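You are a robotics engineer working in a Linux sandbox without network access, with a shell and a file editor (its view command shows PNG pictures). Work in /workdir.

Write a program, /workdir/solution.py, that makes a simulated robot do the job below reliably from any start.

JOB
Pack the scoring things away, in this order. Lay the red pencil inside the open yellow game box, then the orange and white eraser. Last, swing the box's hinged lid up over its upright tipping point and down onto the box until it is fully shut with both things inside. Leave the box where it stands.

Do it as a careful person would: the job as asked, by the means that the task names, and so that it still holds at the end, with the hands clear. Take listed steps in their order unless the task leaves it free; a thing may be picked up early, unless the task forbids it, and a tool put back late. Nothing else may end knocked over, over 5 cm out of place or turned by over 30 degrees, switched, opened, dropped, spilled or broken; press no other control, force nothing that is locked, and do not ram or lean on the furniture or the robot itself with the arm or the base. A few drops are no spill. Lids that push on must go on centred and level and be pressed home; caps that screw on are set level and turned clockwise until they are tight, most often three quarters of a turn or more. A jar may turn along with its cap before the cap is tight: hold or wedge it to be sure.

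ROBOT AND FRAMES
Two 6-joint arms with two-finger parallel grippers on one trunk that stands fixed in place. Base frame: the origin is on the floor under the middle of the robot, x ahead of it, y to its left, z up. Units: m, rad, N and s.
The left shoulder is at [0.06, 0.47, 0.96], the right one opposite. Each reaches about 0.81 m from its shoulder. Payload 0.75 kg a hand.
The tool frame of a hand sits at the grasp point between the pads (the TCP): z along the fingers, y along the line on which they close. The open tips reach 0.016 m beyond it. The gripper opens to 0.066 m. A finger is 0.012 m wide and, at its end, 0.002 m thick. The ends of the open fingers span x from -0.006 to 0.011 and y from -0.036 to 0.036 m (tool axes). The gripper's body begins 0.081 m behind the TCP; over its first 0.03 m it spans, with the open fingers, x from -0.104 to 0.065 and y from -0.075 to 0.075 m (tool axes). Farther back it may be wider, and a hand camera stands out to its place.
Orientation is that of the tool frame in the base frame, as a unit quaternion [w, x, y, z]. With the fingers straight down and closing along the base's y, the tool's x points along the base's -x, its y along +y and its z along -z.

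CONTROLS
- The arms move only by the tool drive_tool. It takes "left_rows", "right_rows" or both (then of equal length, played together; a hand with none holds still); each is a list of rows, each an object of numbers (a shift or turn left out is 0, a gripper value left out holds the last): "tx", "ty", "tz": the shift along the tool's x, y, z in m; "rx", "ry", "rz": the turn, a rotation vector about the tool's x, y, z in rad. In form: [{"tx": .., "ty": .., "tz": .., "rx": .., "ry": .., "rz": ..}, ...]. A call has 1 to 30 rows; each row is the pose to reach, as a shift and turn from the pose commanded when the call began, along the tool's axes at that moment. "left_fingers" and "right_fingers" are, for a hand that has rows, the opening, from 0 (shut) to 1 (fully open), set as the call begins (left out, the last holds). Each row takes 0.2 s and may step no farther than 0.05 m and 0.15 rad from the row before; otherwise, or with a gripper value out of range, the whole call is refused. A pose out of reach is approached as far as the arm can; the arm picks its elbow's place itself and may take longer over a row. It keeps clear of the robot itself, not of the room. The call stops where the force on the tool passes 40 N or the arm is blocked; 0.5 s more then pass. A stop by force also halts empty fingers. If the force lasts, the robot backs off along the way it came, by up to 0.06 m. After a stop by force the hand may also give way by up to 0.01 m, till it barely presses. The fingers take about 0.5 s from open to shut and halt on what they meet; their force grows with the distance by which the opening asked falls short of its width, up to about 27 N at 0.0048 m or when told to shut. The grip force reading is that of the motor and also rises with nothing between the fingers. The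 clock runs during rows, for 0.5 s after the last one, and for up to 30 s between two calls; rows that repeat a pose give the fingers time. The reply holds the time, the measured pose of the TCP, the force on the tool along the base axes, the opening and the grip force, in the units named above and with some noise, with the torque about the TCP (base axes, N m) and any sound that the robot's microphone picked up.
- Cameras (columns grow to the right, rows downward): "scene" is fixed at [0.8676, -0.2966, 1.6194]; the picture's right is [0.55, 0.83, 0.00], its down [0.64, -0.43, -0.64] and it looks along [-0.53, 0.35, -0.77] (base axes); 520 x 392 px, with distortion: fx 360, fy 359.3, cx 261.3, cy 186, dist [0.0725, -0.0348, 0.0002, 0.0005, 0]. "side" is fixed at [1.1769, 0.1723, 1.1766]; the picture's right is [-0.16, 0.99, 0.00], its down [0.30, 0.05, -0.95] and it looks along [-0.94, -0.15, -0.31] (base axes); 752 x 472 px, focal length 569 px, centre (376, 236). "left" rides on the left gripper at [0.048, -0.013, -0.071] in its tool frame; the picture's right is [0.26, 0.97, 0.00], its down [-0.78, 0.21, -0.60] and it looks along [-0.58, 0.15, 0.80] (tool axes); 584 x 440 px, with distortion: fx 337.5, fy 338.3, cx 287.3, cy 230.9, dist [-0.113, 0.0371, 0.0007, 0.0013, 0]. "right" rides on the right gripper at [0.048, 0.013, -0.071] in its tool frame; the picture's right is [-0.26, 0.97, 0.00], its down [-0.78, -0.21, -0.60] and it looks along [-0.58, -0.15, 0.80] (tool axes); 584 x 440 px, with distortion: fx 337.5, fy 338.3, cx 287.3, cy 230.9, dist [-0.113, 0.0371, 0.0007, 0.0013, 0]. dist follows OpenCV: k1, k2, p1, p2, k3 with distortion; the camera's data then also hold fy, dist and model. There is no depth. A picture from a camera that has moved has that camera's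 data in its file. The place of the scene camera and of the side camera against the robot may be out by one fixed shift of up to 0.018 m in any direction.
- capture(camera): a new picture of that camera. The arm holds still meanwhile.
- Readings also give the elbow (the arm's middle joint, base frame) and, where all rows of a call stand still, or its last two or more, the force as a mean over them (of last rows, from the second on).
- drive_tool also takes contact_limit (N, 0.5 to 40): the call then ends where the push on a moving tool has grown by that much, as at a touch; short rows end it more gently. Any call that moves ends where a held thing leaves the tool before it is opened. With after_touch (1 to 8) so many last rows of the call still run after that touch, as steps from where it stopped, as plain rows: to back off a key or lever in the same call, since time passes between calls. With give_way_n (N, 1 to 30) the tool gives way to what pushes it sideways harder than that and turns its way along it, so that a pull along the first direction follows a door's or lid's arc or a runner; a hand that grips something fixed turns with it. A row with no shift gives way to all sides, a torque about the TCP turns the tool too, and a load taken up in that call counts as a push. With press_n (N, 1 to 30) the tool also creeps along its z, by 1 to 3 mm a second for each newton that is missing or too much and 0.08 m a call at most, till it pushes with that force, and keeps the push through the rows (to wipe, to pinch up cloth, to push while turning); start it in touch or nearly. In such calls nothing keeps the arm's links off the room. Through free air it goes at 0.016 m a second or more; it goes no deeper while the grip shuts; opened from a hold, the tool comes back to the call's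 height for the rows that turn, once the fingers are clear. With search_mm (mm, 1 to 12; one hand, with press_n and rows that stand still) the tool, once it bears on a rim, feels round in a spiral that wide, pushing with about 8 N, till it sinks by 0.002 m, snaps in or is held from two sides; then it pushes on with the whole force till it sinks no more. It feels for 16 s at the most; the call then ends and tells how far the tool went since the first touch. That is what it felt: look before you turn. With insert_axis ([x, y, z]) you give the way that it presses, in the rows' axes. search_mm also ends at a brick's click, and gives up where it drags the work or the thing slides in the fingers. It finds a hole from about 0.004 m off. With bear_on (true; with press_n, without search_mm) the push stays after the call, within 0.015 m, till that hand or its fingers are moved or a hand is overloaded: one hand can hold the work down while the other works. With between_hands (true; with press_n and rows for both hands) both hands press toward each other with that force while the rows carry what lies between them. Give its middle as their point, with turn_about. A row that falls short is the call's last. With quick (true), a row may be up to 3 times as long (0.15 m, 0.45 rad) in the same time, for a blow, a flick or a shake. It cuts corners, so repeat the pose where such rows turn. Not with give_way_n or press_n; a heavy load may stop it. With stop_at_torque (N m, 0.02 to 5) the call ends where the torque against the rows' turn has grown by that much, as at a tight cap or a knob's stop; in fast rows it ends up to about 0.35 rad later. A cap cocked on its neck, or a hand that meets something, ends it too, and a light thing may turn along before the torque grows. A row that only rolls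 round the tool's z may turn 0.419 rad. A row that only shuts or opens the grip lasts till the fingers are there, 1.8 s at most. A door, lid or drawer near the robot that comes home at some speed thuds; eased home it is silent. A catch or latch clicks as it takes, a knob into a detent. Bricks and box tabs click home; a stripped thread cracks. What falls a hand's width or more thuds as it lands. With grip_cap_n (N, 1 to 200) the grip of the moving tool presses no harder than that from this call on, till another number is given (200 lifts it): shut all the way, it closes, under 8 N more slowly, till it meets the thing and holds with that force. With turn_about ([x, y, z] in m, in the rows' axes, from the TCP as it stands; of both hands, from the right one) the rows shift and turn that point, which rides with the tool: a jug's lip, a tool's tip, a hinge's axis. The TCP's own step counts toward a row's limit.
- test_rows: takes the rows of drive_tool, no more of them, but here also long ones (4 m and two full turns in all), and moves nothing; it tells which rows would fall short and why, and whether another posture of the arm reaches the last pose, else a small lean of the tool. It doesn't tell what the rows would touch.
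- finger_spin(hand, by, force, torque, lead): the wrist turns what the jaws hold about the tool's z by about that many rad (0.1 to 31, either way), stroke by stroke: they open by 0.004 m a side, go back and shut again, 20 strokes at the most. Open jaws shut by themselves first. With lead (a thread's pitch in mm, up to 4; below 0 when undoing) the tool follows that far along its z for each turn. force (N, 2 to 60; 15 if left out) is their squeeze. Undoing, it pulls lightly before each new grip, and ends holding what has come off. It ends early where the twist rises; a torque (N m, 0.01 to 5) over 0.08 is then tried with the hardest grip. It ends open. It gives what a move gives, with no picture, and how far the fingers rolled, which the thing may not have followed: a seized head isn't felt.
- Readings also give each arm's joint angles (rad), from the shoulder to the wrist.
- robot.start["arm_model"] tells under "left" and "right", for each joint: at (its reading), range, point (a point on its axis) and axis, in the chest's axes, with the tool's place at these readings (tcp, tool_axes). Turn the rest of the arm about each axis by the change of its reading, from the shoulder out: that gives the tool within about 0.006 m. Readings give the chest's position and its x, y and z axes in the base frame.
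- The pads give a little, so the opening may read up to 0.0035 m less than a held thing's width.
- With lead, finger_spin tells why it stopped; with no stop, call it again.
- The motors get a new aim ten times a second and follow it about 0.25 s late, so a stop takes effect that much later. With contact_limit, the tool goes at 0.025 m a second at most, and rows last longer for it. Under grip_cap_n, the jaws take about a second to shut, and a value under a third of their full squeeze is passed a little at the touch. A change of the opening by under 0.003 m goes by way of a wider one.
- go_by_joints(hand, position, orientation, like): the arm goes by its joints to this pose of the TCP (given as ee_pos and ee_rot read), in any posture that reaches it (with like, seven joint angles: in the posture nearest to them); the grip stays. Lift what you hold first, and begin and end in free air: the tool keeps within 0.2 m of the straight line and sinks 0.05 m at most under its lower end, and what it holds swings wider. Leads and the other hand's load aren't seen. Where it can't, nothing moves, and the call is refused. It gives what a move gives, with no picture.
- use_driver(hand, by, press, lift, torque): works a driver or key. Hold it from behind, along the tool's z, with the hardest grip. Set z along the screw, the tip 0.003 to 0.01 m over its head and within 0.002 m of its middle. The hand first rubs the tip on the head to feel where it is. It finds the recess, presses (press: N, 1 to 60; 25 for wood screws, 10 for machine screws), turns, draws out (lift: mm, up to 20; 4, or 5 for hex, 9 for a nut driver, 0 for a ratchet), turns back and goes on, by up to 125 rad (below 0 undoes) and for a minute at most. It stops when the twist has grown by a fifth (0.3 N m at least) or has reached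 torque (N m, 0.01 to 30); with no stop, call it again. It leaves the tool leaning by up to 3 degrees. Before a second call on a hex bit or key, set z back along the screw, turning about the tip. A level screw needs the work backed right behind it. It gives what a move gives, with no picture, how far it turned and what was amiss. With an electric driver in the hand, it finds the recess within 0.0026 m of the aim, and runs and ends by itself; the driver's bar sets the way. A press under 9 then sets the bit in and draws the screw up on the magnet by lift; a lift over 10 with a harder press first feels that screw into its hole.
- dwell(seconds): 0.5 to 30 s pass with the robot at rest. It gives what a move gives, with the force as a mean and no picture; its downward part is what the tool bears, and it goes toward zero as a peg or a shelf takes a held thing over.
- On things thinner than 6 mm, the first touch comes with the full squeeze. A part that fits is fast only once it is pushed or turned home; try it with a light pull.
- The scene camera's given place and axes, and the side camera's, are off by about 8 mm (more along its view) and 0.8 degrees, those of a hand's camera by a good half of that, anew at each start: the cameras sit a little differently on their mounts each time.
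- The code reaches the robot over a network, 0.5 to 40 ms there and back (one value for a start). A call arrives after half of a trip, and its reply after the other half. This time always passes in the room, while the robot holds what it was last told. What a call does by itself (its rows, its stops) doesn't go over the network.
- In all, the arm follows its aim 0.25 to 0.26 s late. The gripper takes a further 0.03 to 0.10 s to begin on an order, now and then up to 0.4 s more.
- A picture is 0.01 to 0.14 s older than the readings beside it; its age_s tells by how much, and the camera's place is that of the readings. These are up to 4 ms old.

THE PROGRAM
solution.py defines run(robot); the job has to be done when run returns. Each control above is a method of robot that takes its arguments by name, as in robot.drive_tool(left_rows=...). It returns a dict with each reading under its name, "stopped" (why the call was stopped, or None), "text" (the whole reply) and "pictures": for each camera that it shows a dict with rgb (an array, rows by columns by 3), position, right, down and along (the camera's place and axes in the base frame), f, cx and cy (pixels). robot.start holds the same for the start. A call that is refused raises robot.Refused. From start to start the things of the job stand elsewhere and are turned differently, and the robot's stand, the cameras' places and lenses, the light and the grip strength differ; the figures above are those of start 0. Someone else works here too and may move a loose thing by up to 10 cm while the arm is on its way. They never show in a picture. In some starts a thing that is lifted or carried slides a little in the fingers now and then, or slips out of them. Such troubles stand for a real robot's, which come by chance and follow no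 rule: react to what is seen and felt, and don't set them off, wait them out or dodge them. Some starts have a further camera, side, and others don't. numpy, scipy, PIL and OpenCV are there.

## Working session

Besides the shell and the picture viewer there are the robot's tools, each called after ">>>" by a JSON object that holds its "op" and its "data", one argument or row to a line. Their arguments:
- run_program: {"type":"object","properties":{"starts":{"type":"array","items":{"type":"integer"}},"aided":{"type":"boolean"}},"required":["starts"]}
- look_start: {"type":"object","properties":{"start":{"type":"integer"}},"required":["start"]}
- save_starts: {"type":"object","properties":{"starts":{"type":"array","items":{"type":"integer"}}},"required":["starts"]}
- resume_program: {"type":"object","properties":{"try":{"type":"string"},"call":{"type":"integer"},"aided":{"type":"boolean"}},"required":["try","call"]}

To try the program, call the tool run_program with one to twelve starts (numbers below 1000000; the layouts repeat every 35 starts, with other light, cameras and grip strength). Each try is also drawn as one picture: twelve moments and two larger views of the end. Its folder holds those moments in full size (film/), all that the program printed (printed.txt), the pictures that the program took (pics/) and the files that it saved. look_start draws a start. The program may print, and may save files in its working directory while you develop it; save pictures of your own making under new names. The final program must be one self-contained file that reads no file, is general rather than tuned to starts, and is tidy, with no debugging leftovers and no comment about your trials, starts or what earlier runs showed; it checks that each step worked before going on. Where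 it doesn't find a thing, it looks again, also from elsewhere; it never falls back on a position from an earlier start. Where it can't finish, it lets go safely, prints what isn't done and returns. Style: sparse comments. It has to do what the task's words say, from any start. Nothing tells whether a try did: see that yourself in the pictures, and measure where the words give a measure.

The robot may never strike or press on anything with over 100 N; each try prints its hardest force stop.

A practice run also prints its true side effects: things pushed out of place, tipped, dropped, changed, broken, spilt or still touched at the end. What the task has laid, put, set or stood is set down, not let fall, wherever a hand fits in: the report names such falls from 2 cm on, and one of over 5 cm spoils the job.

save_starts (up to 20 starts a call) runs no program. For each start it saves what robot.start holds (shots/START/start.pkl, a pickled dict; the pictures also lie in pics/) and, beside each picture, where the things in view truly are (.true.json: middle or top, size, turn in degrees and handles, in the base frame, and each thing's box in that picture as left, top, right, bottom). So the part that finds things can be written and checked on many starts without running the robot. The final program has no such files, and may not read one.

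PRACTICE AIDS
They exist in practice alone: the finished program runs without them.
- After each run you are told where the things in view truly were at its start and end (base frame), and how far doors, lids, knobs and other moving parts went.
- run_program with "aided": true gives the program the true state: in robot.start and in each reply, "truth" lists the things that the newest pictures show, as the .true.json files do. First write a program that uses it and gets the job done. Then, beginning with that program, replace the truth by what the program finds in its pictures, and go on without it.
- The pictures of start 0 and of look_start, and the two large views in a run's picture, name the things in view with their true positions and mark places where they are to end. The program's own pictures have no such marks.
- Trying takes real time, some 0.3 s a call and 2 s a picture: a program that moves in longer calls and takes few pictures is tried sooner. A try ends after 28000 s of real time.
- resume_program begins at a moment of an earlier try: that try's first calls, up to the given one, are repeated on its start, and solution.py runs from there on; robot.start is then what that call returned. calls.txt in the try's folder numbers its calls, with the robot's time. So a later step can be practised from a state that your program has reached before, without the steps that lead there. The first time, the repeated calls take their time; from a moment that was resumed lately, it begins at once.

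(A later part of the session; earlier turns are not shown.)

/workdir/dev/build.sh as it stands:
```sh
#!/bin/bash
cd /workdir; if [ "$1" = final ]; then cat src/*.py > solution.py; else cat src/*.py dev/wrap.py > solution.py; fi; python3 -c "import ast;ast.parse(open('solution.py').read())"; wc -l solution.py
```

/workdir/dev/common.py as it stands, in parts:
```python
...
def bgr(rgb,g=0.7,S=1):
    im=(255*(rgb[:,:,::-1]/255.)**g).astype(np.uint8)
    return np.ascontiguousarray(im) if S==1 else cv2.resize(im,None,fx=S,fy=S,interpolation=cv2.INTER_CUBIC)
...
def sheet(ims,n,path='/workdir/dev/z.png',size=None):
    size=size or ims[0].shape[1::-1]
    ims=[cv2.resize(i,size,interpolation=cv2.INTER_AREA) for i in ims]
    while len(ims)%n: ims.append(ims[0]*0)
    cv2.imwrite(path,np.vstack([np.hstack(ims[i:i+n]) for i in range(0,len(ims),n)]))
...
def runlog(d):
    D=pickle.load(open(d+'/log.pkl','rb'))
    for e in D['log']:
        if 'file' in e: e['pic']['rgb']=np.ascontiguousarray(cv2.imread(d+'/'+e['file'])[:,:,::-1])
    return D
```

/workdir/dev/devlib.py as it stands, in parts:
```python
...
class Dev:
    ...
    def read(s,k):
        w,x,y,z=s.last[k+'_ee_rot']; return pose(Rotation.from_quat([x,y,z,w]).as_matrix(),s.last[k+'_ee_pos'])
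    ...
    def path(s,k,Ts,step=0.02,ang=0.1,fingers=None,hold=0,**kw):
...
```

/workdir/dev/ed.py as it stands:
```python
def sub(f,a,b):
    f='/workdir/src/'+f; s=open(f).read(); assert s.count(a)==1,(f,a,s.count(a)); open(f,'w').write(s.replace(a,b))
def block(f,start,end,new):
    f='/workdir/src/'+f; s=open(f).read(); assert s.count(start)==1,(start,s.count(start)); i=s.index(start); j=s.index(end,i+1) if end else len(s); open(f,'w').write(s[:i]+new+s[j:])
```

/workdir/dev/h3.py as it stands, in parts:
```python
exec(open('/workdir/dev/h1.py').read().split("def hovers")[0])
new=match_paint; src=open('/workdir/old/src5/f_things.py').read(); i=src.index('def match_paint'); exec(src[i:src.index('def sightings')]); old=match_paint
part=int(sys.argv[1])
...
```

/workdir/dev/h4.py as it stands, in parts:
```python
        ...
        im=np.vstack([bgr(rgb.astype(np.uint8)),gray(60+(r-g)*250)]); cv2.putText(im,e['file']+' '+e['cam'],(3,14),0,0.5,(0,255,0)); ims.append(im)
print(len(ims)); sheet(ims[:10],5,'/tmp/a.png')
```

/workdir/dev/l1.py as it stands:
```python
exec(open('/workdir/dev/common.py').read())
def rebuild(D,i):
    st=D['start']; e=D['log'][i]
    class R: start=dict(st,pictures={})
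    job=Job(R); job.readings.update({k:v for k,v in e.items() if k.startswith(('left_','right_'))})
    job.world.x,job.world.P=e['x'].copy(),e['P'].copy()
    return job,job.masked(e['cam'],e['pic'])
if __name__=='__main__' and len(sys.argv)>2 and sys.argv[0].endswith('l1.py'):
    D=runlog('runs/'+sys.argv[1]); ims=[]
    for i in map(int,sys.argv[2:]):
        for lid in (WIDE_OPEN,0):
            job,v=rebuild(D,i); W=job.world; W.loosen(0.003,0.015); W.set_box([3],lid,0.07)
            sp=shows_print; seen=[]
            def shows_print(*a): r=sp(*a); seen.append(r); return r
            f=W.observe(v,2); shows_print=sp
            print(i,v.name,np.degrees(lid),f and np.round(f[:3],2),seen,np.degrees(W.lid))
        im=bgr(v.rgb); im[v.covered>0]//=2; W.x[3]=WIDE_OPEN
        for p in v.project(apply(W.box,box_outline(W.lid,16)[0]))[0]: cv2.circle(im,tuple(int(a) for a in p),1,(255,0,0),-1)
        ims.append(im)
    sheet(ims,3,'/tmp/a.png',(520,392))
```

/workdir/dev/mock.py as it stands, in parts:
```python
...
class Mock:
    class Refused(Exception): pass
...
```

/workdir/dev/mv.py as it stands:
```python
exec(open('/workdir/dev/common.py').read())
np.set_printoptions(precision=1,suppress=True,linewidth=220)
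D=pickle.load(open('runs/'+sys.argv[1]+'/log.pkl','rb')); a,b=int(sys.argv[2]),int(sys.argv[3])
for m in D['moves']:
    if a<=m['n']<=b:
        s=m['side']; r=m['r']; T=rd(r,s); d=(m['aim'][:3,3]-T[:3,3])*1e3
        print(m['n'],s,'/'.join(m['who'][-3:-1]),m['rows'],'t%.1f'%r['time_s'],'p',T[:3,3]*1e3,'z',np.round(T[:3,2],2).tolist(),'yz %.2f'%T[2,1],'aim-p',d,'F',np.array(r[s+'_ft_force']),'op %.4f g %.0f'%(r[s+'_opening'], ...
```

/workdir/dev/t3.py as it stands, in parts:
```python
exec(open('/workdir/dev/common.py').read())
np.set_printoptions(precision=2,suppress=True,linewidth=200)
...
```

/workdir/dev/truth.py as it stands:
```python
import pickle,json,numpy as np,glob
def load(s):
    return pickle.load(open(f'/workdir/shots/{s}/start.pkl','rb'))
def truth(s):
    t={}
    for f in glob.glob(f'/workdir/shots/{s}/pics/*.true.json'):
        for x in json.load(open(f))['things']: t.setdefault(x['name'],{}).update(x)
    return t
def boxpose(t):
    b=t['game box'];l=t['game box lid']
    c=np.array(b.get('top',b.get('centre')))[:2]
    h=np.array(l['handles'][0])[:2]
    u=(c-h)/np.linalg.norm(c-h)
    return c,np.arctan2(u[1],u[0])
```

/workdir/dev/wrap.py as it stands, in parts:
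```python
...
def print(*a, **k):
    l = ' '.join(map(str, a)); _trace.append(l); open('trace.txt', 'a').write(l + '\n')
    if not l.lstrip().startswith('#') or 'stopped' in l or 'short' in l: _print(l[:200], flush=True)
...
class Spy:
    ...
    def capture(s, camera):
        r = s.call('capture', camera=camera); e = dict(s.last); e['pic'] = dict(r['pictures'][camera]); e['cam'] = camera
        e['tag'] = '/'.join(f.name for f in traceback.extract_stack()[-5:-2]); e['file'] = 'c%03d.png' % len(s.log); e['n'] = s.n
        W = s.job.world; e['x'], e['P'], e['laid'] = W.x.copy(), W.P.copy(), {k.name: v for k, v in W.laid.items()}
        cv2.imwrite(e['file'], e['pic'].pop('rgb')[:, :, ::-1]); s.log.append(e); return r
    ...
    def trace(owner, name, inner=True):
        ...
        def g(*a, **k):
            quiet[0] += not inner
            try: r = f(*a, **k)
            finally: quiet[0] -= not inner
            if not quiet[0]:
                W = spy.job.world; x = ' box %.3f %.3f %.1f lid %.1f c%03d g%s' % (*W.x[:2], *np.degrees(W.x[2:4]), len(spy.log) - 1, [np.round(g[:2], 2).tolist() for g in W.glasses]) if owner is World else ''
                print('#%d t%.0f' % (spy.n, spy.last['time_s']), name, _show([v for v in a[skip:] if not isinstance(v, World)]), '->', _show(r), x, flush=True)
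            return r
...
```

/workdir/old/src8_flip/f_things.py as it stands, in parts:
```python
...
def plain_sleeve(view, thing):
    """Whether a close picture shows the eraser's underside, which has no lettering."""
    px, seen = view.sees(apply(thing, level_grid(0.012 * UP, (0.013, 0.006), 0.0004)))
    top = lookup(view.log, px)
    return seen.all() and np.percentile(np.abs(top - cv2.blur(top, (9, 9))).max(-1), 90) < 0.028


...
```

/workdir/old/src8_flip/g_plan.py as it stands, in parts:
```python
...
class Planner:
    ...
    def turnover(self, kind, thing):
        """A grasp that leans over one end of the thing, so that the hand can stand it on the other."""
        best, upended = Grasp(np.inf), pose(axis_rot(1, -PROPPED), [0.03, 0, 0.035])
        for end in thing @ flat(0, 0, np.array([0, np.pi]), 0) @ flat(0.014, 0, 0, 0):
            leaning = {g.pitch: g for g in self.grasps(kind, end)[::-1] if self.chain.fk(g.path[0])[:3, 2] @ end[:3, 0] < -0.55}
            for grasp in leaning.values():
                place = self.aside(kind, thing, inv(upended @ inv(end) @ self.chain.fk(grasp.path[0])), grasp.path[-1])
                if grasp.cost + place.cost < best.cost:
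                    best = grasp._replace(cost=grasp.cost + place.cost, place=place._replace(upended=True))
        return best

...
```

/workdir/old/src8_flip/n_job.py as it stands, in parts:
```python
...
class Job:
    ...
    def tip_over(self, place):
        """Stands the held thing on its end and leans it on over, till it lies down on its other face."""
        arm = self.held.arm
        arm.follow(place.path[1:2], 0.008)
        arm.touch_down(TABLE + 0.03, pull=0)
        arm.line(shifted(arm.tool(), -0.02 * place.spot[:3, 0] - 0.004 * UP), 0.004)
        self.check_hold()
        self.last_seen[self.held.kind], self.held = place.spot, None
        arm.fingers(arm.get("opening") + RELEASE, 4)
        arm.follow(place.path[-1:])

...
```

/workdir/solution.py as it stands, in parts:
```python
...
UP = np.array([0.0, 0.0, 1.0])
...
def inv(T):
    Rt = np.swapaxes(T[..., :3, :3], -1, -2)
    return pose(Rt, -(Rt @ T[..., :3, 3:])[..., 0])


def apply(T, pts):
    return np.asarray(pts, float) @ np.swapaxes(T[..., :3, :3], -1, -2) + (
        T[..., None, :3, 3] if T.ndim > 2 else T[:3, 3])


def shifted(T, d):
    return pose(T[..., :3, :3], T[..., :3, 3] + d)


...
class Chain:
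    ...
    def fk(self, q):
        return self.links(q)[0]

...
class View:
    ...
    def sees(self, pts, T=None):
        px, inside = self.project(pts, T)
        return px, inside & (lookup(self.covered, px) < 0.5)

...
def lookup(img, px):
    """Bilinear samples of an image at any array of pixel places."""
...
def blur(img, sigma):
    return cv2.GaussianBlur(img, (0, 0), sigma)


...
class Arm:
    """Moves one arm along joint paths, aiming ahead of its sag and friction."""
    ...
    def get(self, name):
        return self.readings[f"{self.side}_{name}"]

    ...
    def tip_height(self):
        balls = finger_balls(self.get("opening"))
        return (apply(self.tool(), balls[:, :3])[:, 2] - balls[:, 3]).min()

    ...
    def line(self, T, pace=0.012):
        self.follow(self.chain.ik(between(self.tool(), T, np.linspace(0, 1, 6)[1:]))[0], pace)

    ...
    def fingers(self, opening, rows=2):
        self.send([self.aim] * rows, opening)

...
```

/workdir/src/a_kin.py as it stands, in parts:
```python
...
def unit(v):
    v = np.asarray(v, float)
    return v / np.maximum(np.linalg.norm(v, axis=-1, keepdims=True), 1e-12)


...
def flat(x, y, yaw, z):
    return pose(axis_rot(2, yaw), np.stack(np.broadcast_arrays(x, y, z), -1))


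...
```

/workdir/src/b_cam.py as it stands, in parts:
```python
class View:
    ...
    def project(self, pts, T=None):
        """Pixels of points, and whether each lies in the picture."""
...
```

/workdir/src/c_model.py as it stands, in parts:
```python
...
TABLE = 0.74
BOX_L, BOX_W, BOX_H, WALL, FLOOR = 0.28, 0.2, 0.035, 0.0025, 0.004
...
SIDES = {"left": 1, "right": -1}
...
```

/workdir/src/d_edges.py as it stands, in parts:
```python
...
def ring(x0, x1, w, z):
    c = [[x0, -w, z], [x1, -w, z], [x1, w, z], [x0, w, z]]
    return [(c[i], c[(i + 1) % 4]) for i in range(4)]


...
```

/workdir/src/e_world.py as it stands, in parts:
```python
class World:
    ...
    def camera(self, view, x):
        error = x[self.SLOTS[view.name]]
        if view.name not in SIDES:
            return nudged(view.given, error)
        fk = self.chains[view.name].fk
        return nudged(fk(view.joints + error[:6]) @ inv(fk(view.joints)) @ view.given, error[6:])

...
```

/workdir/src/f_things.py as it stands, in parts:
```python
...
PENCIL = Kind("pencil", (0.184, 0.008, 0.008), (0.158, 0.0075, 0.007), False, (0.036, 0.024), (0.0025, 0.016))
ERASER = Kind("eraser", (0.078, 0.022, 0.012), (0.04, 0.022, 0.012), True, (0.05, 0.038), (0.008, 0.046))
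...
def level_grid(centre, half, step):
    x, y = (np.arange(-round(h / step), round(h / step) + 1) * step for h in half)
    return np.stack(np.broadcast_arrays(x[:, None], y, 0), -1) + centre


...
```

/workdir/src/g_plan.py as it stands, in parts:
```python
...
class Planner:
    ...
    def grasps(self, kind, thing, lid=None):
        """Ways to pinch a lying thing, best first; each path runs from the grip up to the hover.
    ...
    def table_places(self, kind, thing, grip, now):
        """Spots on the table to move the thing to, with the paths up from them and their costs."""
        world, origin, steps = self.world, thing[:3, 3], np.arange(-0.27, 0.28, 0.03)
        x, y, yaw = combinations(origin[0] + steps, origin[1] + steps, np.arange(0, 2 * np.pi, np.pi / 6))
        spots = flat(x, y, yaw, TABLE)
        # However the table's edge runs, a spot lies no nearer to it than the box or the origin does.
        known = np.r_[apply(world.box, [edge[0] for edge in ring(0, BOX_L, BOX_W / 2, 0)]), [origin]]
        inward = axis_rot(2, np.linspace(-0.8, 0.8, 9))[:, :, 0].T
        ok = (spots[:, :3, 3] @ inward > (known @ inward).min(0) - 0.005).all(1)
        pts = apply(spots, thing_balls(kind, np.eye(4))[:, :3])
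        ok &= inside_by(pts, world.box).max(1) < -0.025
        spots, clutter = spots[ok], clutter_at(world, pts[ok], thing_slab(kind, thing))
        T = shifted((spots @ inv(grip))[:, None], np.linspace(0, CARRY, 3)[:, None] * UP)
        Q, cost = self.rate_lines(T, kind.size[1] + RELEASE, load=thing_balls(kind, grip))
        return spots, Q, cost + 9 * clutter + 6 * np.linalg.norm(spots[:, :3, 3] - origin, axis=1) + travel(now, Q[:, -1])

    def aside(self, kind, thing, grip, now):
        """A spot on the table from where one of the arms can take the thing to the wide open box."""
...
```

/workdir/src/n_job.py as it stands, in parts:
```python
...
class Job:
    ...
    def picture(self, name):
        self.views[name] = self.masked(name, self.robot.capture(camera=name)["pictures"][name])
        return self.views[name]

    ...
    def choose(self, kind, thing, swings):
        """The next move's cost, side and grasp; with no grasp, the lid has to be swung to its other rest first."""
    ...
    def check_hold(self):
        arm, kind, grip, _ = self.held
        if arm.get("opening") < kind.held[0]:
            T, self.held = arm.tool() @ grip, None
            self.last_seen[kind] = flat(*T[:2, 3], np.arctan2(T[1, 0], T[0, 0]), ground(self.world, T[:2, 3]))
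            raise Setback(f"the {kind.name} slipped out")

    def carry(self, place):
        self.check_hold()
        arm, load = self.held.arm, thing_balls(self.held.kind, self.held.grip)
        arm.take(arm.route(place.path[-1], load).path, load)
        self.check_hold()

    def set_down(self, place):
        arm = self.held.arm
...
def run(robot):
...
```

```bash
cd /workdir; cp solution.py old/solution_027.py; ls runs/027_start272/pics | tr '\n' ' '; tail -12 runs/027_start272/calls.txt | cut -c1-120; grep -n capture runs/027_start272/calls.txt | cut -c1-70 | tr '\n' ';'
```

```text
000_left.json 000_left.png 000_right.json 000_right.png 000_scene.json 000_scene.png 000_side.json 000_side.png 004_scene.json 004_scene.png 005_side.json 005_side.png 006_scene.json 006_scene.png 007_side.json 007_side.png 010_right.json 010_right.png 016_left.json 016_left.png 042_right.json 042_right.png 048_left.json 048_left.png 071_scene.json 071_scene.png 072_side.json 072_side.png 092_left.json 092_left.png 095_scene.json 095_scene.png 096_side.json 096_side.png 098_left.json 098_left.png 104_left.json 104_left.png 122_scene.json 122_scene.png 123_side.json 123_side.png 143_left.json 143_left.png 145_left.json 145_left.png 149_left.json 149_left.png 160_scene.json 160_scene.png 161_side.json 161_side.png 182_left.json 182_left.png 143 241.7 s drive_tool
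144 242.6 s drive_tool
145 243.5 s drive_tool
146 244.4 s drive_tool
147 245.4 s drive_tool
148 246.3 s drive_tool
149 247.2 s drive_tool
150 249.2 s drive_tool
151 250.3 s drive_tool
152 254.8 s drive_tool
153 254.8 s capture
154 258.6 s drive_tool
3:3 6.6 s capture;4:4 6.7 s capture;5:5 11.0 s capture;6:6 11.0 s capture;8:8 17.2 s capture;12:12 29.9 s capture;34:34 60.7 s capture;38:38 73.0 s capture;57:57 100.8 s capture;58:58 100.9 s capture;75:75 122.7 s capture;77:77 128.1 s capture;78:78 128.2 s capture;80:80 133.4 s capture;84:84 145.0 s capture;100:100 166.0 s capture;101:101 166.0 s capture;119:119 188.6 s capture;121:121 193.4 s capture;124:124 197.9 s capture;133:133 224.9 s capture;134:134 224.9 s capture;153:153 254.8 s capture;
```

```bash
cd /workdir; cat > dev/chk2.py <<'E'
exec(open('/workdir/dev/common.py').read())
ims=[]
for d in sys.argv[1:]:
    F=sorted(f for f in glob.glob('runs/'+d+'/pics/*.png') if 'left' in f or 'right' in f)
    for f in (F[-4],F[-1]):
        im=bgr(cv2.imread(f)[:,:,::-1]); cv2.putText(im,d,(5,30),0,1,(0,255,0),2); ims.append(im)
sheet(ims,4,'/tmp/a.png',(300,226))
E
python3 dev/chk2.py 027_start{272,273,274,275,276,279,281,283}
```

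```text
(no output)
```

View /tmp/a.png

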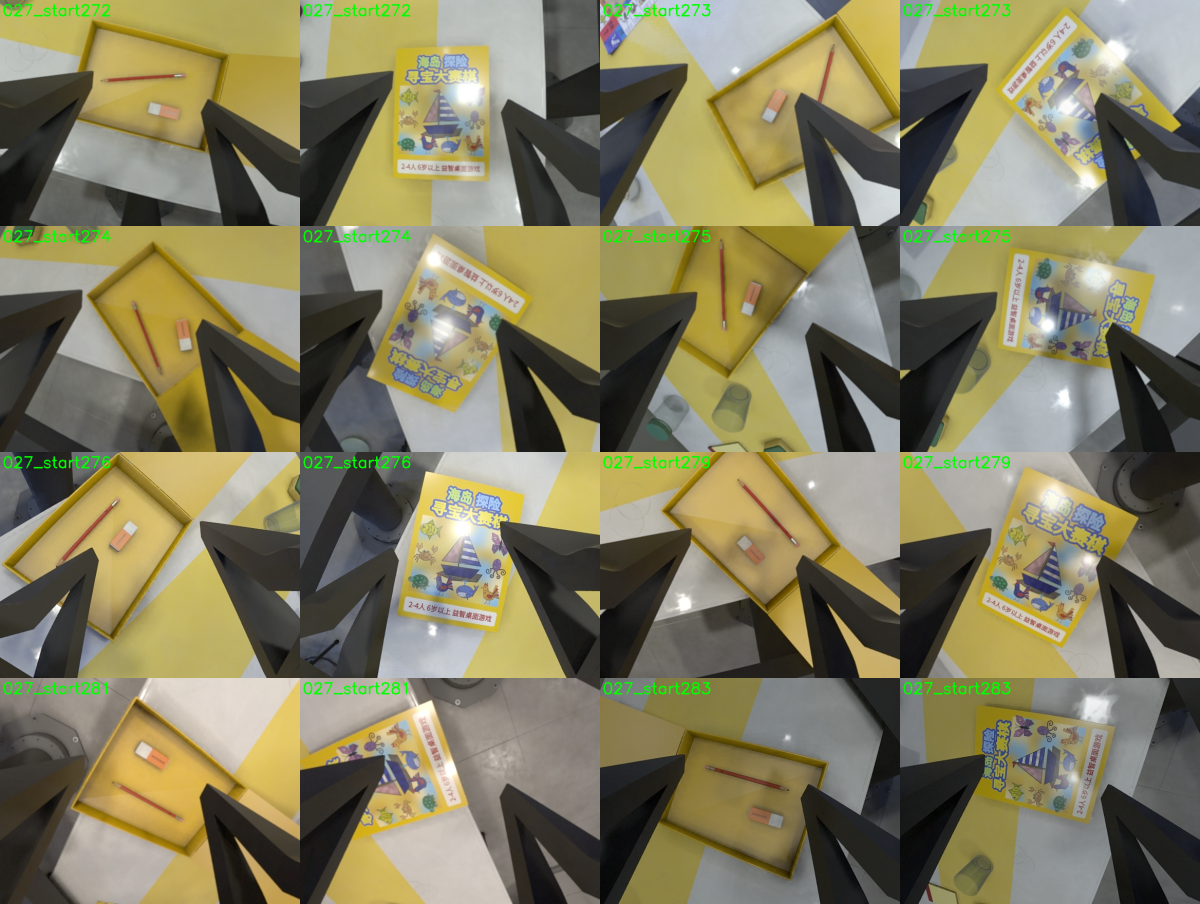

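```bash
cd /workdir; python3 - <<'E'
import pickle,subprocess
for d in ('026_start235','026_start266','026_start242'):
    D=pickle.load(open('runs/'+d+'/log.pkl','rb'))
    n=[e['n'] for e in D['log'] if 'tip_over' in e['tag']][0]
    print(d); print(subprocess.run(['python3','dev/mv.py',d,str(n-4),str(n+1)],capture_output=True,text=True).stdout)
E
```

```text
026_start235
96 left g/touch_down 2 t145.0 p [549.1 351.9 783.9] z [0.75, 0.45, -0.49] yz -0.02 aim-p [ 2.7 -0.8  4.9] F [-11.2   6.9   9. ] op 0.0206 g 33 
97 left g/touch_down 2 t145.9 p [550.  351.5 783.8] z [0.75, 0.46, -0.49] yz -0.02 aim-p [ 1.8 -0.4  3. ] F [-11.    6.5  10.7] op 0.0206 g 33 
98 left touch_down/ease 2 t146.8 p [550.1 351.5 783.8] z [0.75, 0.46, -0.49] yz -0.01 aim-p [ 1.7 -0.4  1. ] F [-7.1  4.4 -1.3] op 0.0206 g 33 
99 left line/follow 8 t148.9 p [535.9 339.3 783.9] z [0.75, 0.45, -0.48] yz -0.02 aim-p [19.   9.3 12.4] F [12.1 -6.3 -9.4] op 0.0206 g 33 
101 left tip_over/fingers 4 t150.3 p [534.5 339.5 783.3] z [0.75, 0.45, -0.48] yz -0.02 aim-p [ 2.8 -1.7 15. ] F [10.1 -6.1 -8.2] op 0.0310 g 0 

026_start266
97 left g/touch_down 2 t158.3 p [559.3 140.4 809.9] z [0.9, 0.07, -0.43] yz -0.02 aim-p [ 0.8 -1.   1. ] F [-6.8  8.   9. ] op 0.0206 g 33 
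98 left g/touch_down 2 t159.2 p [560.  140.  809.8] z [0.9, 0.07, -0.43] yz -0.02 aim-p [ 0.1 -0.6 -0.9] F [-8.1  9.4 10.1] op 0.0206 g 33 
99 left touch_down/ease 2 t160.1 p [559.9 139.9 809.5] z [0.9, 0.07, -0.43] yz -0.01 aim-p [ 0.2 -0.5 -2.6] F [-1.4  0.1 -4.4] op 0.0206 g 33 
100 left line/follow 8 t162.2 p [541.3 137.8 809.7] z [0.9, 0.06, -0.43] yz -0.03 aim-p [22.6 -1.9 17.9] F [ 11.6 -10.7  -9.2] op 0.0206 g 33 
102 left tip_over/fingers 4 t163.8 p [540.5 137.6 809.5] z [0.9, 0.06, -0.43] yz -0.03 aim-p [ 3.  -3.5 21.7] F [ 10.   -9.8 -11.3] op 0.0308 g 0 

026_start242
111 left g/touch_down 2 t235.0 p [515.3 245.6 790. ] z [0.89, -0.11, -0.44] yz 0.27 aim-p [ 2.4 -1.5  1.3] F [-7.4  5.6 11.4] op 0.0206 g 32 
112 left g/touch_down 2 t235.9 p [516.6 245.2 789.8] z [0.89, -0.12, -0.44] yz 0.27 aim-p [ 1.1 -1.1 -0.5] F [-8.3  4.4 12.4] op 0.0206 g 32 
113 left touch_down/ease 2 t236.9 p [516.8 245.  789.9] z [0.89, -0.12, -0.44] yz 0.27 aim-p [ 0.9 -0.9 -2.6] F [-1.5  0.4 -5. ] op 0.0206 g 32 
114 left line/follow 8 t239.0 p [501.  254.4 790. ] z [0.89, -0.12, -0.43] yz 0.26 aim-p [ 19.7 -12.1  12. ] F [  9.4  -5.2 -10.5] op 0.0206 g 32 
116 left tip_over/fingers 4 t241.1 p [500.6 254.5 789.4] z [0.89, -0.12, -0.43] yz 0.26 aim-p [ 2.5 -3.4 14.4] F [-1.   0.  -2.8] op 0.0309 g 0 
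```

```bash
cd /workdir; cp -r src old/src9_safe; cp old/src8_flip/*.py src/; python3 - <<'E'
exec(open('dev/ed.py').read())
sub('n_job.py','''        arm.line(shifted(arm.tool(), -0.02 * place.spot[:3, 0] - 0.004 * UP), 0.004)
        self.check_hold()
        self.last_seen[self.held.kind], self.held = place.spot, None
''','''        self.check_hold()
        self.last_seen[self.held.kind], self.held = place.spot, None
        # In a light grip it pivots between the fingers.
        arm.fingers(arm.get("opening") - 0.0005)
        arm.line(shifted(arm.tool(), -0.024 * place.spot[:3, 0] - 0.011 * UP), 0.004)
''')
sub('g_plan.py','''            leaning = {g.pitch: g for g in self.grasps(kind, end)[::-1] if self.chain.fk(g.path[0])[:3, 2] @ end[:3, 0] < -0.55}
            for grasp in leaning.values():
                place = self.aside(kind, thing, inv(upended @ inv(end) @ self.chain.fk(grasp.path[0])), grasp.path[-1])
                if grasp.cost + place.cost < best.cost:
                    best = grasp._replace(cost=grasp.cost + place.cost, place=place._replace(upended=True))
''','''            for grasp in self.grasps(kind, end):
                tool = inv(end) @ self.chain.fk(grasp.path[0])
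                if tool[0, 2] < -0.55 and abs(tool[1, 1]) > 0.98 and grasp.cost + 2 < best.cost:
                    place = self.aside(kind, thing, inv(upended @ tool), grasp.path[-1])._replace(upended=True)
                    best = min(best, grasp._replace(cost=grasp.cost + place.cost, place=place), key=lambda g: g.cost)
''')
sub('f_things.py','level_grid(0.012 * UP, (0.013, 0.006), 0.0004)','level_grid(0.012 * UP, (0.01, 0.005), 0.0004)')
E
cat > dev/force.py <<'E'


_plain, _first, _pack = plain_sleeve, [True], Job.pack
def plain_sleeve(view, thing):
    px, seen = view.sees(apply(thing, level_grid(0.012 * UP, (0.01, 0.005), 0.0004))); top = lookup(view.log, px)
    print('plain', np.round(np.percentile(np.abs(top - cv2.blur(top, (9, 9))).max(-1), [50, 75, 90]), 3), 'forced' if _first else '')
    return _first.pop() if _first else _plain(view, thing)
def _forced(self, kind):
    if kind is ERASER: self.turns_left = 4; _pack(self, kind)
Job.pack, Job.shut = _forced, lambda self: None
_locate, _count = Job.locate, [0]
def _few(self, kind):
    _count[0] += 1
    if _count[0] > 9: raise self.robot.Refused('enough')
    return _locate(self, kind)
Job.locate = _few
_line = Arm.line
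def _snap(self, *a):
    _line(self, *a)
    if 'tip_over' in [f.name for f in traceback.extract_stack()]: self.robot.job.picture(self.side); print('  over', self.get('ft_force'), self.get('opening'), self.get('grasp_force'), round(self.tip_height(), 4))
Arm.line = _snap
E
dev/build.sh; cat dev/force.py >> solution.py
```

```text
1765 solution.py
```

>>> {"op": "resume_program", "data": {
  "try": "026_start235",
  "call": 2
}}

```text
start 235: the program crashed; ended at 5 s after 0 calls; force stops 0; side effects: none; picture: runs/028_start235/film.png
truly, at the start (base frame, m): pencil middle [0.509, -0.191, 0.744], turned -160.0 degrees; game box top [0.49, 0.112, 0.743], turned 91.0 degrees; eraser middle [0.521, 0.33, 0.746], turned -153.0 degrees; game box lid middle [0.224, 0.108, 0.85], turned to 150.0 degrees (shut 0.0, open 150.0); yellow-backed silver whale card middle [0.453, -0.546, 0.746]; yellow-backed golden moth card middle [0.451, -0.547, 0.744]; yellow-backed red crane card middle [0.453, -0.548, 0.745]; yellow-backed night moth card middle [0.45, -0.547, 0.743]; yellow-backed sand crab card middle [0.448, -0.549, 0.742]; yellow-backed speckled hen card middle [0.452, -0.55, 0.744]; yellow-backed turtle card middle [0.446, -0.551, 0.741]; yellow-backed purple crab card middle [0.444, -0.549, 0.74]
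truly, at the end (base frame, m): pencil middle [0.509, -0.191, 0.744], turned -160.0 degrees; game box top [0.49, 0.112, 0.743], turned 91.0 degrees; eraser middle [0.521, 0.33, 0.746], turned -153.0 degrees; game box lid middle [0.224, 0.108, 0.85], turned to 150.0 degrees (shut 0.0, open 150.0); yellow-backed silver whale card middle [0.453, -0.546, 0.746]; yellow-backed red crane card middle [0.453, -0.548, 0.745]; yellow-backed speckled hen card middle [0.452, -0.55, 0.744]; yellow-backed turtle card middle [0.446, -0.551, 0.741]; yellow-backed starfish card middle [0.457, -0.553, 0.742]; yellow-backed dark blue hen card middle [0.456, -0.554, 0.741]; blue-backed golden carp card middle [0.455, -0.652, 0.746]; blue-backed green carp card middle [0.458, -0.648, 0.745]; blue-backed grey heron card middle [0.458, -0.644, 0.744]; blue-backed golden pheasant card middle [0.457, -0.653, 0.745]; blue-backed green snail card middle [0.456, -0.642, 0.742]
truly, parts that move: game box lid turns from 0 (shut) to 150 (open) degrees: 150 at the start, 150 to 150 on the way, 150 at the end
Traceback (most recent call last):
  File "solution.py", line 1742, in run
    if NO_SIDE(robot.start): spy.start = dict(robot.start, pictures={k: v for k, v in robot.start['pictures'].items() if k != 'side'})
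       ~~~~~~~^^^^^^^^^^^^^
  File "solution.py", line 1698, in <lambda>
    NO_SIDE = lambda st: int(st['pictures']['scene']['rgb'].sum()) % 2 == 0
                             ~~~~~~~~~~~~~~^^^^^^^^^
KeyError: 'scene'
```

```bash
cd /workdir; cp old/solution_027.py solution.py
```

```text
(no output)
```

```bash
cd /workdir; cat >> dev/force.py <<'E'
_run2 = run
def run(robot):
    robot.start['pictures'] = {c: robot.capture(camera=c)['pictures'][c] for c in ('scene', 'side', 'left', 'right')}
    _run2(robot)
E
dev/build.sh; cat dev/force.py >> solution.py
```

```text
1765 solution.py
```

>>> {"op": "resume_program", "data": {
  "try": "027_start281",
  "call": 2
}}

```text
start 281: the program ran to its end; ended at 559 s after 262 calls; force stops 0; side effects: eraser tipped; eraser on the floor; eraser was dropped, not set down; picture: runs/029_start281/film.png
truly, at the start (base frame, m): pencil middle [0.339, -0.159, 0.744], turned 165.0 degrees; game box top [0.458, -0.041, 0.743], turned -139.0 degrees; eraser middle [0.571, 0.139, 0.746], turned 124.0 degrees; game box lid middle [0.632, -0.243, 0.85], turned to 150.0 degrees (shut 0.0, open 150.0)
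truly, at the end (base frame, m): pencil middle [0.339, -0.159, 0.744], turned 165.0 degrees; game box top [0.461, -0.041, 0.743], turned -138.0 degrees; eraser middle [0.5, 0.34, 0.006], turned -52.0 degrees; game box lid middle [0.639, -0.239, 0.85], turned to 150.0 degrees (shut 0.0, open 150.0)
truly, parts that move: game box lid turns from 0 (shut) to 150 (open) degrees: 150 at the start, 101.6 to 150 on the way, 150 at the end; dial turns from 0 (shut) to 355 (open) degrees: 0 at the start, 0 to 0 on the way, 0 at the end
side True used True
plain [0.036 0.064 0.098] forced
eraser: the eraser lies face down
eraser: the fingers missed the eraser
  over [0.0, -1.9, 3.4] 0.0217 5.1 0.778
plain [0.026 0.064 0.126] 
eraser: the fingers missed the eraser
eraser: the eraser is not under the hand
Not done: the eraser, the lid (the eraser is not in the box).
END t 558.8 calls 258 pics 68 cpu 86
```

>>> {"op": "resume_program", "data": {
  "try": "025_start270",
  "call": 2
}}

```text
start 270: the program ran to its end; ended at 308 s after 215 calls; force stops 0; side effects: none; picture: runs/030_start270/film.png
truly, at the start (base frame, m): pencil middle [0.509, -0.191, 0.744], turned -160.0 degrees; game box top [0.49, 0.112, 0.743], turned 91.0 degrees; eraser middle [0.521, 0.33, 0.746], turned -153.0 degrees; game box lid middle [0.224, 0.108, 0.85], turned to 150.0 degrees (shut 0.0, open 150.0)
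truly, at the end (base frame, m): pencil middle [0.509, -0.191, 0.744], turned -160.0 degrees; game box top [0.49, 0.112, 0.743], turned 91.0 degrees; eraser middle [0.433, 0.13, 0.75], turned 180.0 degrees; game box lid middle [0.224, 0.108, 0.85], turned to 150.0 degrees (shut 0.0, open 150.0); yellow-backed silver whale card middle [0.453, -0.547, 0.746]; yellow-backed red crane card middle [0.452, -0.548, 0.745]; yellow-backed speckled hen card middle [0.451, -0.55, 0.744]; yellow-backed turtle card middle [0.445, -0.551, 0.741]
truly, parts that move: game box lid turns from 0 (shut) to 150 (open) degrees: 150 at the start, 150 to 150 on the way, 150 at the end
side True used True
plain [0.045 0.079 0.127] forced
eraser: the eraser lies face down
  over [5.8, -1.9, 5.6] 0.0209 33.4 0.7686
plain [0.013 0.02  0.028] 
   #82 g/pick/follow/send stopped in row 7 (left hand): the held thing left the tool; the commanded pose is now the measured one
eraser: stopped in row 7 (left hand): the held thing left the tool; the commanded pose is now the measured one
the eraser slipped out
plain [0.012 0.019 0.026] 
eraser: the eraser lies face down
  over [5.4, -2.7, 4.4] 0.0209 32.6 0.768
plain [0.04  0.063 0.102] 
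   #164 g/pick/follow/send stopped in row 7 (left hand): the held thing left the tool; the commanded pose is now the measured one
eraser: stopped in row 7 (left hand): the held thing left the tool; the commanded pose is now the measured one
the eraser slipped out
plain [0.045 0.081 0.136] 
END t 307.7 calls 211 pics 23 cpu 21
```

```bash
cd /workdir; cp old/solution_027.py solution.py
```

```text
(no output)
```

```bash
cd /workdir; grep -v "believed\|observe\|route\|settle\|best_swing" runs/029_start281/trace.txt | cut -c1-170 | sed -n '3,26p'; cat > /tmp/e.py <<'E'
exec(open('/workdir/dev/common.py').read())
d=sys.argv[1]; ims=[]
D=pickle.load(open('runs/'+d+'/log.pkl','rb')); L=[e for e in D['log'] if e['cam'] in SIDES]
for e in L[2:10]:
    im=bgr(cv2.imread('runs/'+d+'/'+e['file'])[:,:,::-1]); cv2.putText(im,'%d %s'%(e['n'],e['tag'][-14:]),(5,30),0,1,(0,255,0),2); ims.append(im)
sheet(ims,4,'/tmp/a.png',(300,226))
E
python3 /tmp/e.py 029_start281
```

```text
#8 t17 locate [eraser] -> (0.579 0.134 0.740 -58) 
#8 t17 choose [eraser, (0.579 0.134 0.740 -58), 0] -> [1.0595, left, grasp(c1.06 pitch 20 open 0.050 place(c0.42 (0.441 0.013 0.744 101)))] 
#11 t23 sightings [left, eraser, [0.578, 0.134, 0.74], [0.1700, 0.1700]] -> [(0.582 0.138 0.740 126) s1.00 v1.00] 
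plain [0.036 0.064 0.098] forced
eraser: the eraser lies face down
#14 t26 locate [eraser] -> (0.579 0.138 0.740 126) 
#14 t26 choose [eraser, (0.579 0.138 0.740 126), 0] -> [4.3809, left, grasp(c4.38 pitch 40 open 0.050 place(c2.56 (0.549 0.168 0.740 -90)))] 
#17 t34 sightings [left, eraser, [0.579, 0.138, 0.74], [0.1700, 0.1700]] -> [(0.580 0.134 0.740 -58) s0.92 v1.00, (0.445 0.036 0.744 132) s0.26 v0.93] 
#32 t50 touch_down [0.7400] -> 0.7405 
#41 t58 touch_down [0.7400] -> 0.7485 
eraser: the fingers missed the eraser
#47 t66 locate [eraser] -> (0.589 0.138 0.740 120) 
#47 t66 choose [eraser, (0.589 0.138 0.740 120), 0] -> [4.7147, left, grasp(c4.71 pitch 40 open 0.050 place(c3.22 (0.529 0.228 0.740 -90)))] 
#50 t74 sightings [left, eraser, [0.589, 0.138, 0.74], [0.1700, 0.1700]] -> [(0.589 0.137 0.740 120) s0.94 v1.00] 
#64 t89 touch_down [0.7400] -> 0.7405 
#66 t93 pick [left, eraser, (0.589 0.138 0.740 120), grasp(c4.71 pitch 40 open 0.050 place(c3.22 (0.529 0.228 0.740 -90)))] -> None 
#85 t122 touch_down [0.7700] -> 0.7766 
  over [0.0, -1.9, 3.4] 0.0217 5.1 0.778
#90 t129 lay [place(c3.22 (0.529 0.228 0.740 -90))] -> False 
#106 t173 locate [eraser] -> (0.567 0.213 0.740 142) 
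#106 t173 choose [eraser, (0.567 0.213 0.740 142), 0] -> [1.0632, left, grasp(c1.06 pitch -20 open 0.050 place(c0.55 (0.446 0.007 0.744 -64)))] 
#109 t180 sightings [left, eraser, [0.566, 0.213, 0.74], [0.1700, 0.1700]] -> [(0.568 0.214 0.740 160) s0.43 v1.00] 
plain [0.026 0.064 0.126] 
#123 t196 touch_down [0.7400] -> 0.7404 
```

View /tmp/a.png

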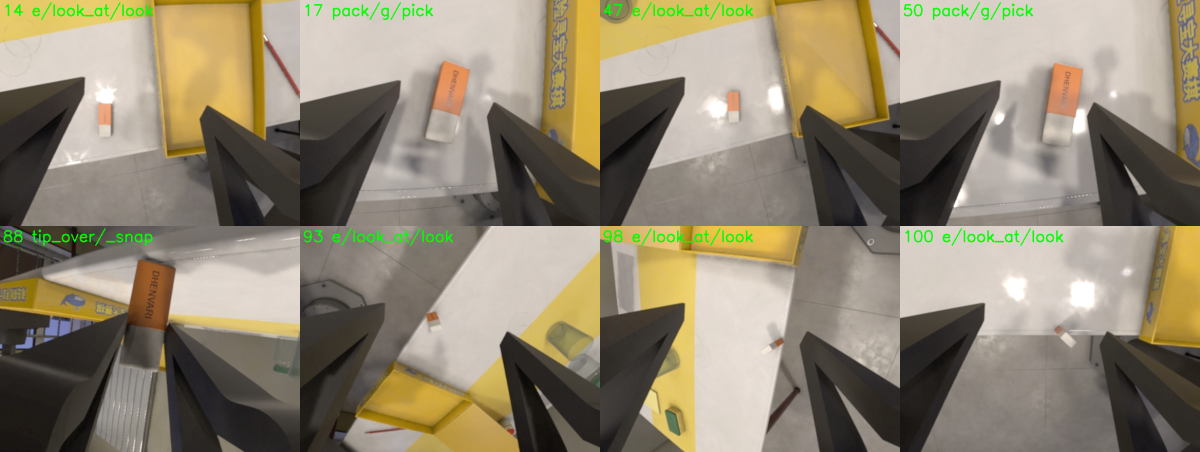

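```bash
cd /workdir; cp -r src old/src10_flip; cp old/src9_safe/*.py src/; cat > /tmp/e.py <<'E'
exec(open('/workdir/dev/l1.py').read().split("if __name__")[0])
D=runlog('runs/029_start281'); i=[k for k,e in enumerate(D['log']) if e['n']==100][0]
job,v=rebuild(D,i); W=job.world; W.x=D['log'][i+1]['x']; v.T=W.camera(v,W.x)
G=level_grid(np.array([0.5,0.1,0.74]),(0.4,0.5),0.002).reshape(-1,3); px,ok=v.project(G)
P=np.array([G[np.argmin(np.linalg.norm(px-p,axis=1)+1e3*~ok)] for p in ([180,211],[460,209])])
d=unit(P[1]-P[0]); n=np.array([-d[1],d[0],0]); n*=np.sign(n[0]); print(P,'inward deg',np.degrees(np.arctan2(n[1],n[0])))
print('corners',(apply(W.box,[e[0] for e in ring(0,BOX_L,BOX_W/2,0)])-P[0])@n,'spot',(np.array([0.529,0.228,0.74])-P[0])@n,'origin',(np.array([0.589,0.138,0.74])-P[0])@n)
E
python3 /tmp/e.py; grep -H " lay \[.*-> False" runs/0[12]*/trace.txt | grep -v "026_\|029_" | sed 's/runs.//; s/.trace.txt:#[0-9]* t[0-9]* lay//' | tail -22
```

```text
[[0.638 0.308 0.74 ]
 [0.458 0.126 0.74 ]] inward deg -44.68345195272698
corners [ 0.27092487 -0.00827679 -0.02336897  0.25583268] spot -0.021244132547465402 origin 0.08470306765247246
015_start83 [place(c3.10 (0.485 -0.387 0.740 120))] -> False 
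015_start90 [place(c3.94 (0.601 -0.432 0.740 30))] -> False 
016_start125 [place(c4.93 (0.598 -0.341 0.740 -90))] -> False 
016_start90 [place(c4.97 (0.597 -0.344 0.740 120))] -> False 
017_start125 [place(c4.61 (0.601 -0.339 0.740 -90))] -> False 
017_start147 [place(c3.06 (0.475 0.355 0.740 60))] -> False 
017_start153 [place(c3.21 (0.488 -0.387 0.740 120))] -> False 
017_start160 [place(c5.15 (0.595 -0.342 0.740 120))] -> False 
017_start172 [place(c4.16 (0.629 0.361 0.740 -120))] -> False 
017_start173 [place(c3.78 (0.623 0.375 0.740 120))] -> False 
020_start217 [place(c2.65 (0.463 0.352 0.740 -120))] -> False 
021_start223 [place(c3.31 (0.493 -0.392 0.740 120))] -> False 
021_start223 [place(c1.36 (0.485 -0.392 0.740 -60))] -> False 
021_start223 [place(c1.46 (0.481 -0.396 0.740 120))] -> False 
021_start223 [place(c1.49 (0.477 -0.399 0.740 120))] -> False 
021_start223 [place(c1.52 (0.471 -0.399 0.740 120))] -> False 
021_start230 [place(c4.55 (0.603 -0.345 0.740 -90))] -> False 
023_start223 [place(c3.31 (0.493 -0.392 0.740 120))] -> False 
024_start242 [place(c4.22 (0.630 0.363 0.740 -120))] -> False 
024_start243 [place(c3.99 (0.623 0.373 0.740 120))] -> False 
024_start258 [place(c3.20 (0.491 -0.383 0.740 120))] -> False 
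025_start265 [place(c4.80 (0.598 -0.341 0.740 120))] -> False 
```

```bash
cd /workdir; python3 - <<'E'
exec(open('dev/ed.py').read())
sub('g_plan.py','''        # However the table's edge runs, a spot lies no nearer to it than the box or the origin does.
        known = np.r_[apply(world.box, [edge[0] for edge in ring(0, BOX_L, BOX_W / 2, 0)]), [origin]]
''','''        # However the table's edge runs, a spot lies no nearer to it than the origin or the box, whose rim may overhang.
        known = np.r_[apply(world.box, [edge[0] for edge in ring(0.06, BOX_L - 0.06, BOX_W / 2 - 0.06, 0)]), [origin]]
''')
E
cat > dev/t2.py <<'E'
exec(open('/workdir/dev/l1.py').read().split("if __name__")[0])
import re
for d in ['017_start147','020_start217','021_start230','024_start242','024_start243','024_start258','025_start265']:
    d='runs/'+d; D=pickle.load(open(d+'/log.pkl','rb')); tr=open(d+'/trace.txt').read()
    head=tr[:re.search(r' lay \[.*-> False',tr).start()]
    m=list(re.finditer(r'#(\d+) t\d+ choose \[(\w+), \(([-\d. ]+)\), (\d)\] -> (.*)',head))[-1]
    gl=eval(re.findall(r' g(\[.*\])',head)[-1])
    i=min(k for k,e in enumerate(D['log']) if e['n']>int(m[1])); e=D['log'][i]
    e['pic']['rgb']=np.zeros((440,584,3),np.uint8)
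    job,v=rebuild(D,i); W=job.world; W.glasses=[np.r_[g,TABLE] for g in gl]; W.laid={PENCIL:T for T in e.get('laid',{}).values()}
    x,y,z,a=map(float,m[3].split()); c,s,g=job.choose(PENCIL if m[2]=='pencil' else ERASER,flat(x,y,np.radians(a),z),int(m[4]))
    print(d[5:],m[2],m[3],'| was',m[5][1:7],m[5][-30:],'| now %.2f'%c,s,g and g.place.spot[:3,3].round(3),flush=True)
E
python3 dev/t2.py; dev/build.sh final; awk 'length>125 {print FILENAME": "FNR": "length}' src/*.py
```

```text
017_start147 eraser 0.325 0.205 0.740 12 | was 7.6171 .06 (0.475 0.355 0.740 60)))]  | now 9.26 left [0.475 0.355 0.74 ]
020_start217 eraser 0.313 0.263 0.740 176 | was 5.8550 5 (0.463 0.352 0.740 -120)))]  | now 7.63 left [0.433 0.383 0.74 ]
021_start230 pencil 0.423 -0.285 0.740 8 | was 8.1381 5 (0.603 -0.345 0.740 -90)))]  | now 8.83 right [ 0.603 -0.435  0.74 ]
024_start242 eraser 0.510 0.213 0.740 16 | was 9.8471 2 (0.630 0.363 0.740 -120)))]  | now 13.24 left [0.66  0.363 0.74 ]
024_start243 eraser 0.414 0.164 0.740 98 | was 7.6203 99 (0.623 0.373 0.740 120)))]  | now 9.32 left [0.624 0.374 0.74 ]
024_start258 pencil 0.312 -0.233 0.740 9 | was 6.6647 0 (0.491 -0.383 0.740 120)))]  | now 8.38 right [ 0.492 -0.383  0.74 ]
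025_start265 pencil 0.418 -0.281 0.740 9 | was 8.0426 0 (0.598 -0.341 0.740 120)))]  | now 8.94 right [ 0.598 -0.431  0.74 ]
1648 solution.py
src/d_edges.py: 59: 127
src/f_things.py: 159: 127
src/g_plan.py: 18: 126
src/g_plan.py: 111: 134
src/g_plan.py: 156: 129
src/g_plan.py: 199: 133
src/g_plan.py: 204: 135
src/g_plan.py: 220: 128
src/g_plan.py: 281: 139
src/g_plan.py: 323: 126
src/g_plan.py: 358: 128
src/g_plan.py: 368: 140
src/n_job.py: 195: 127
src/n_job.py: 219: 129
src/n_job.py: 227: 137
src/n_job.py: 295: 127
src/n_job.py: 341: 137
```

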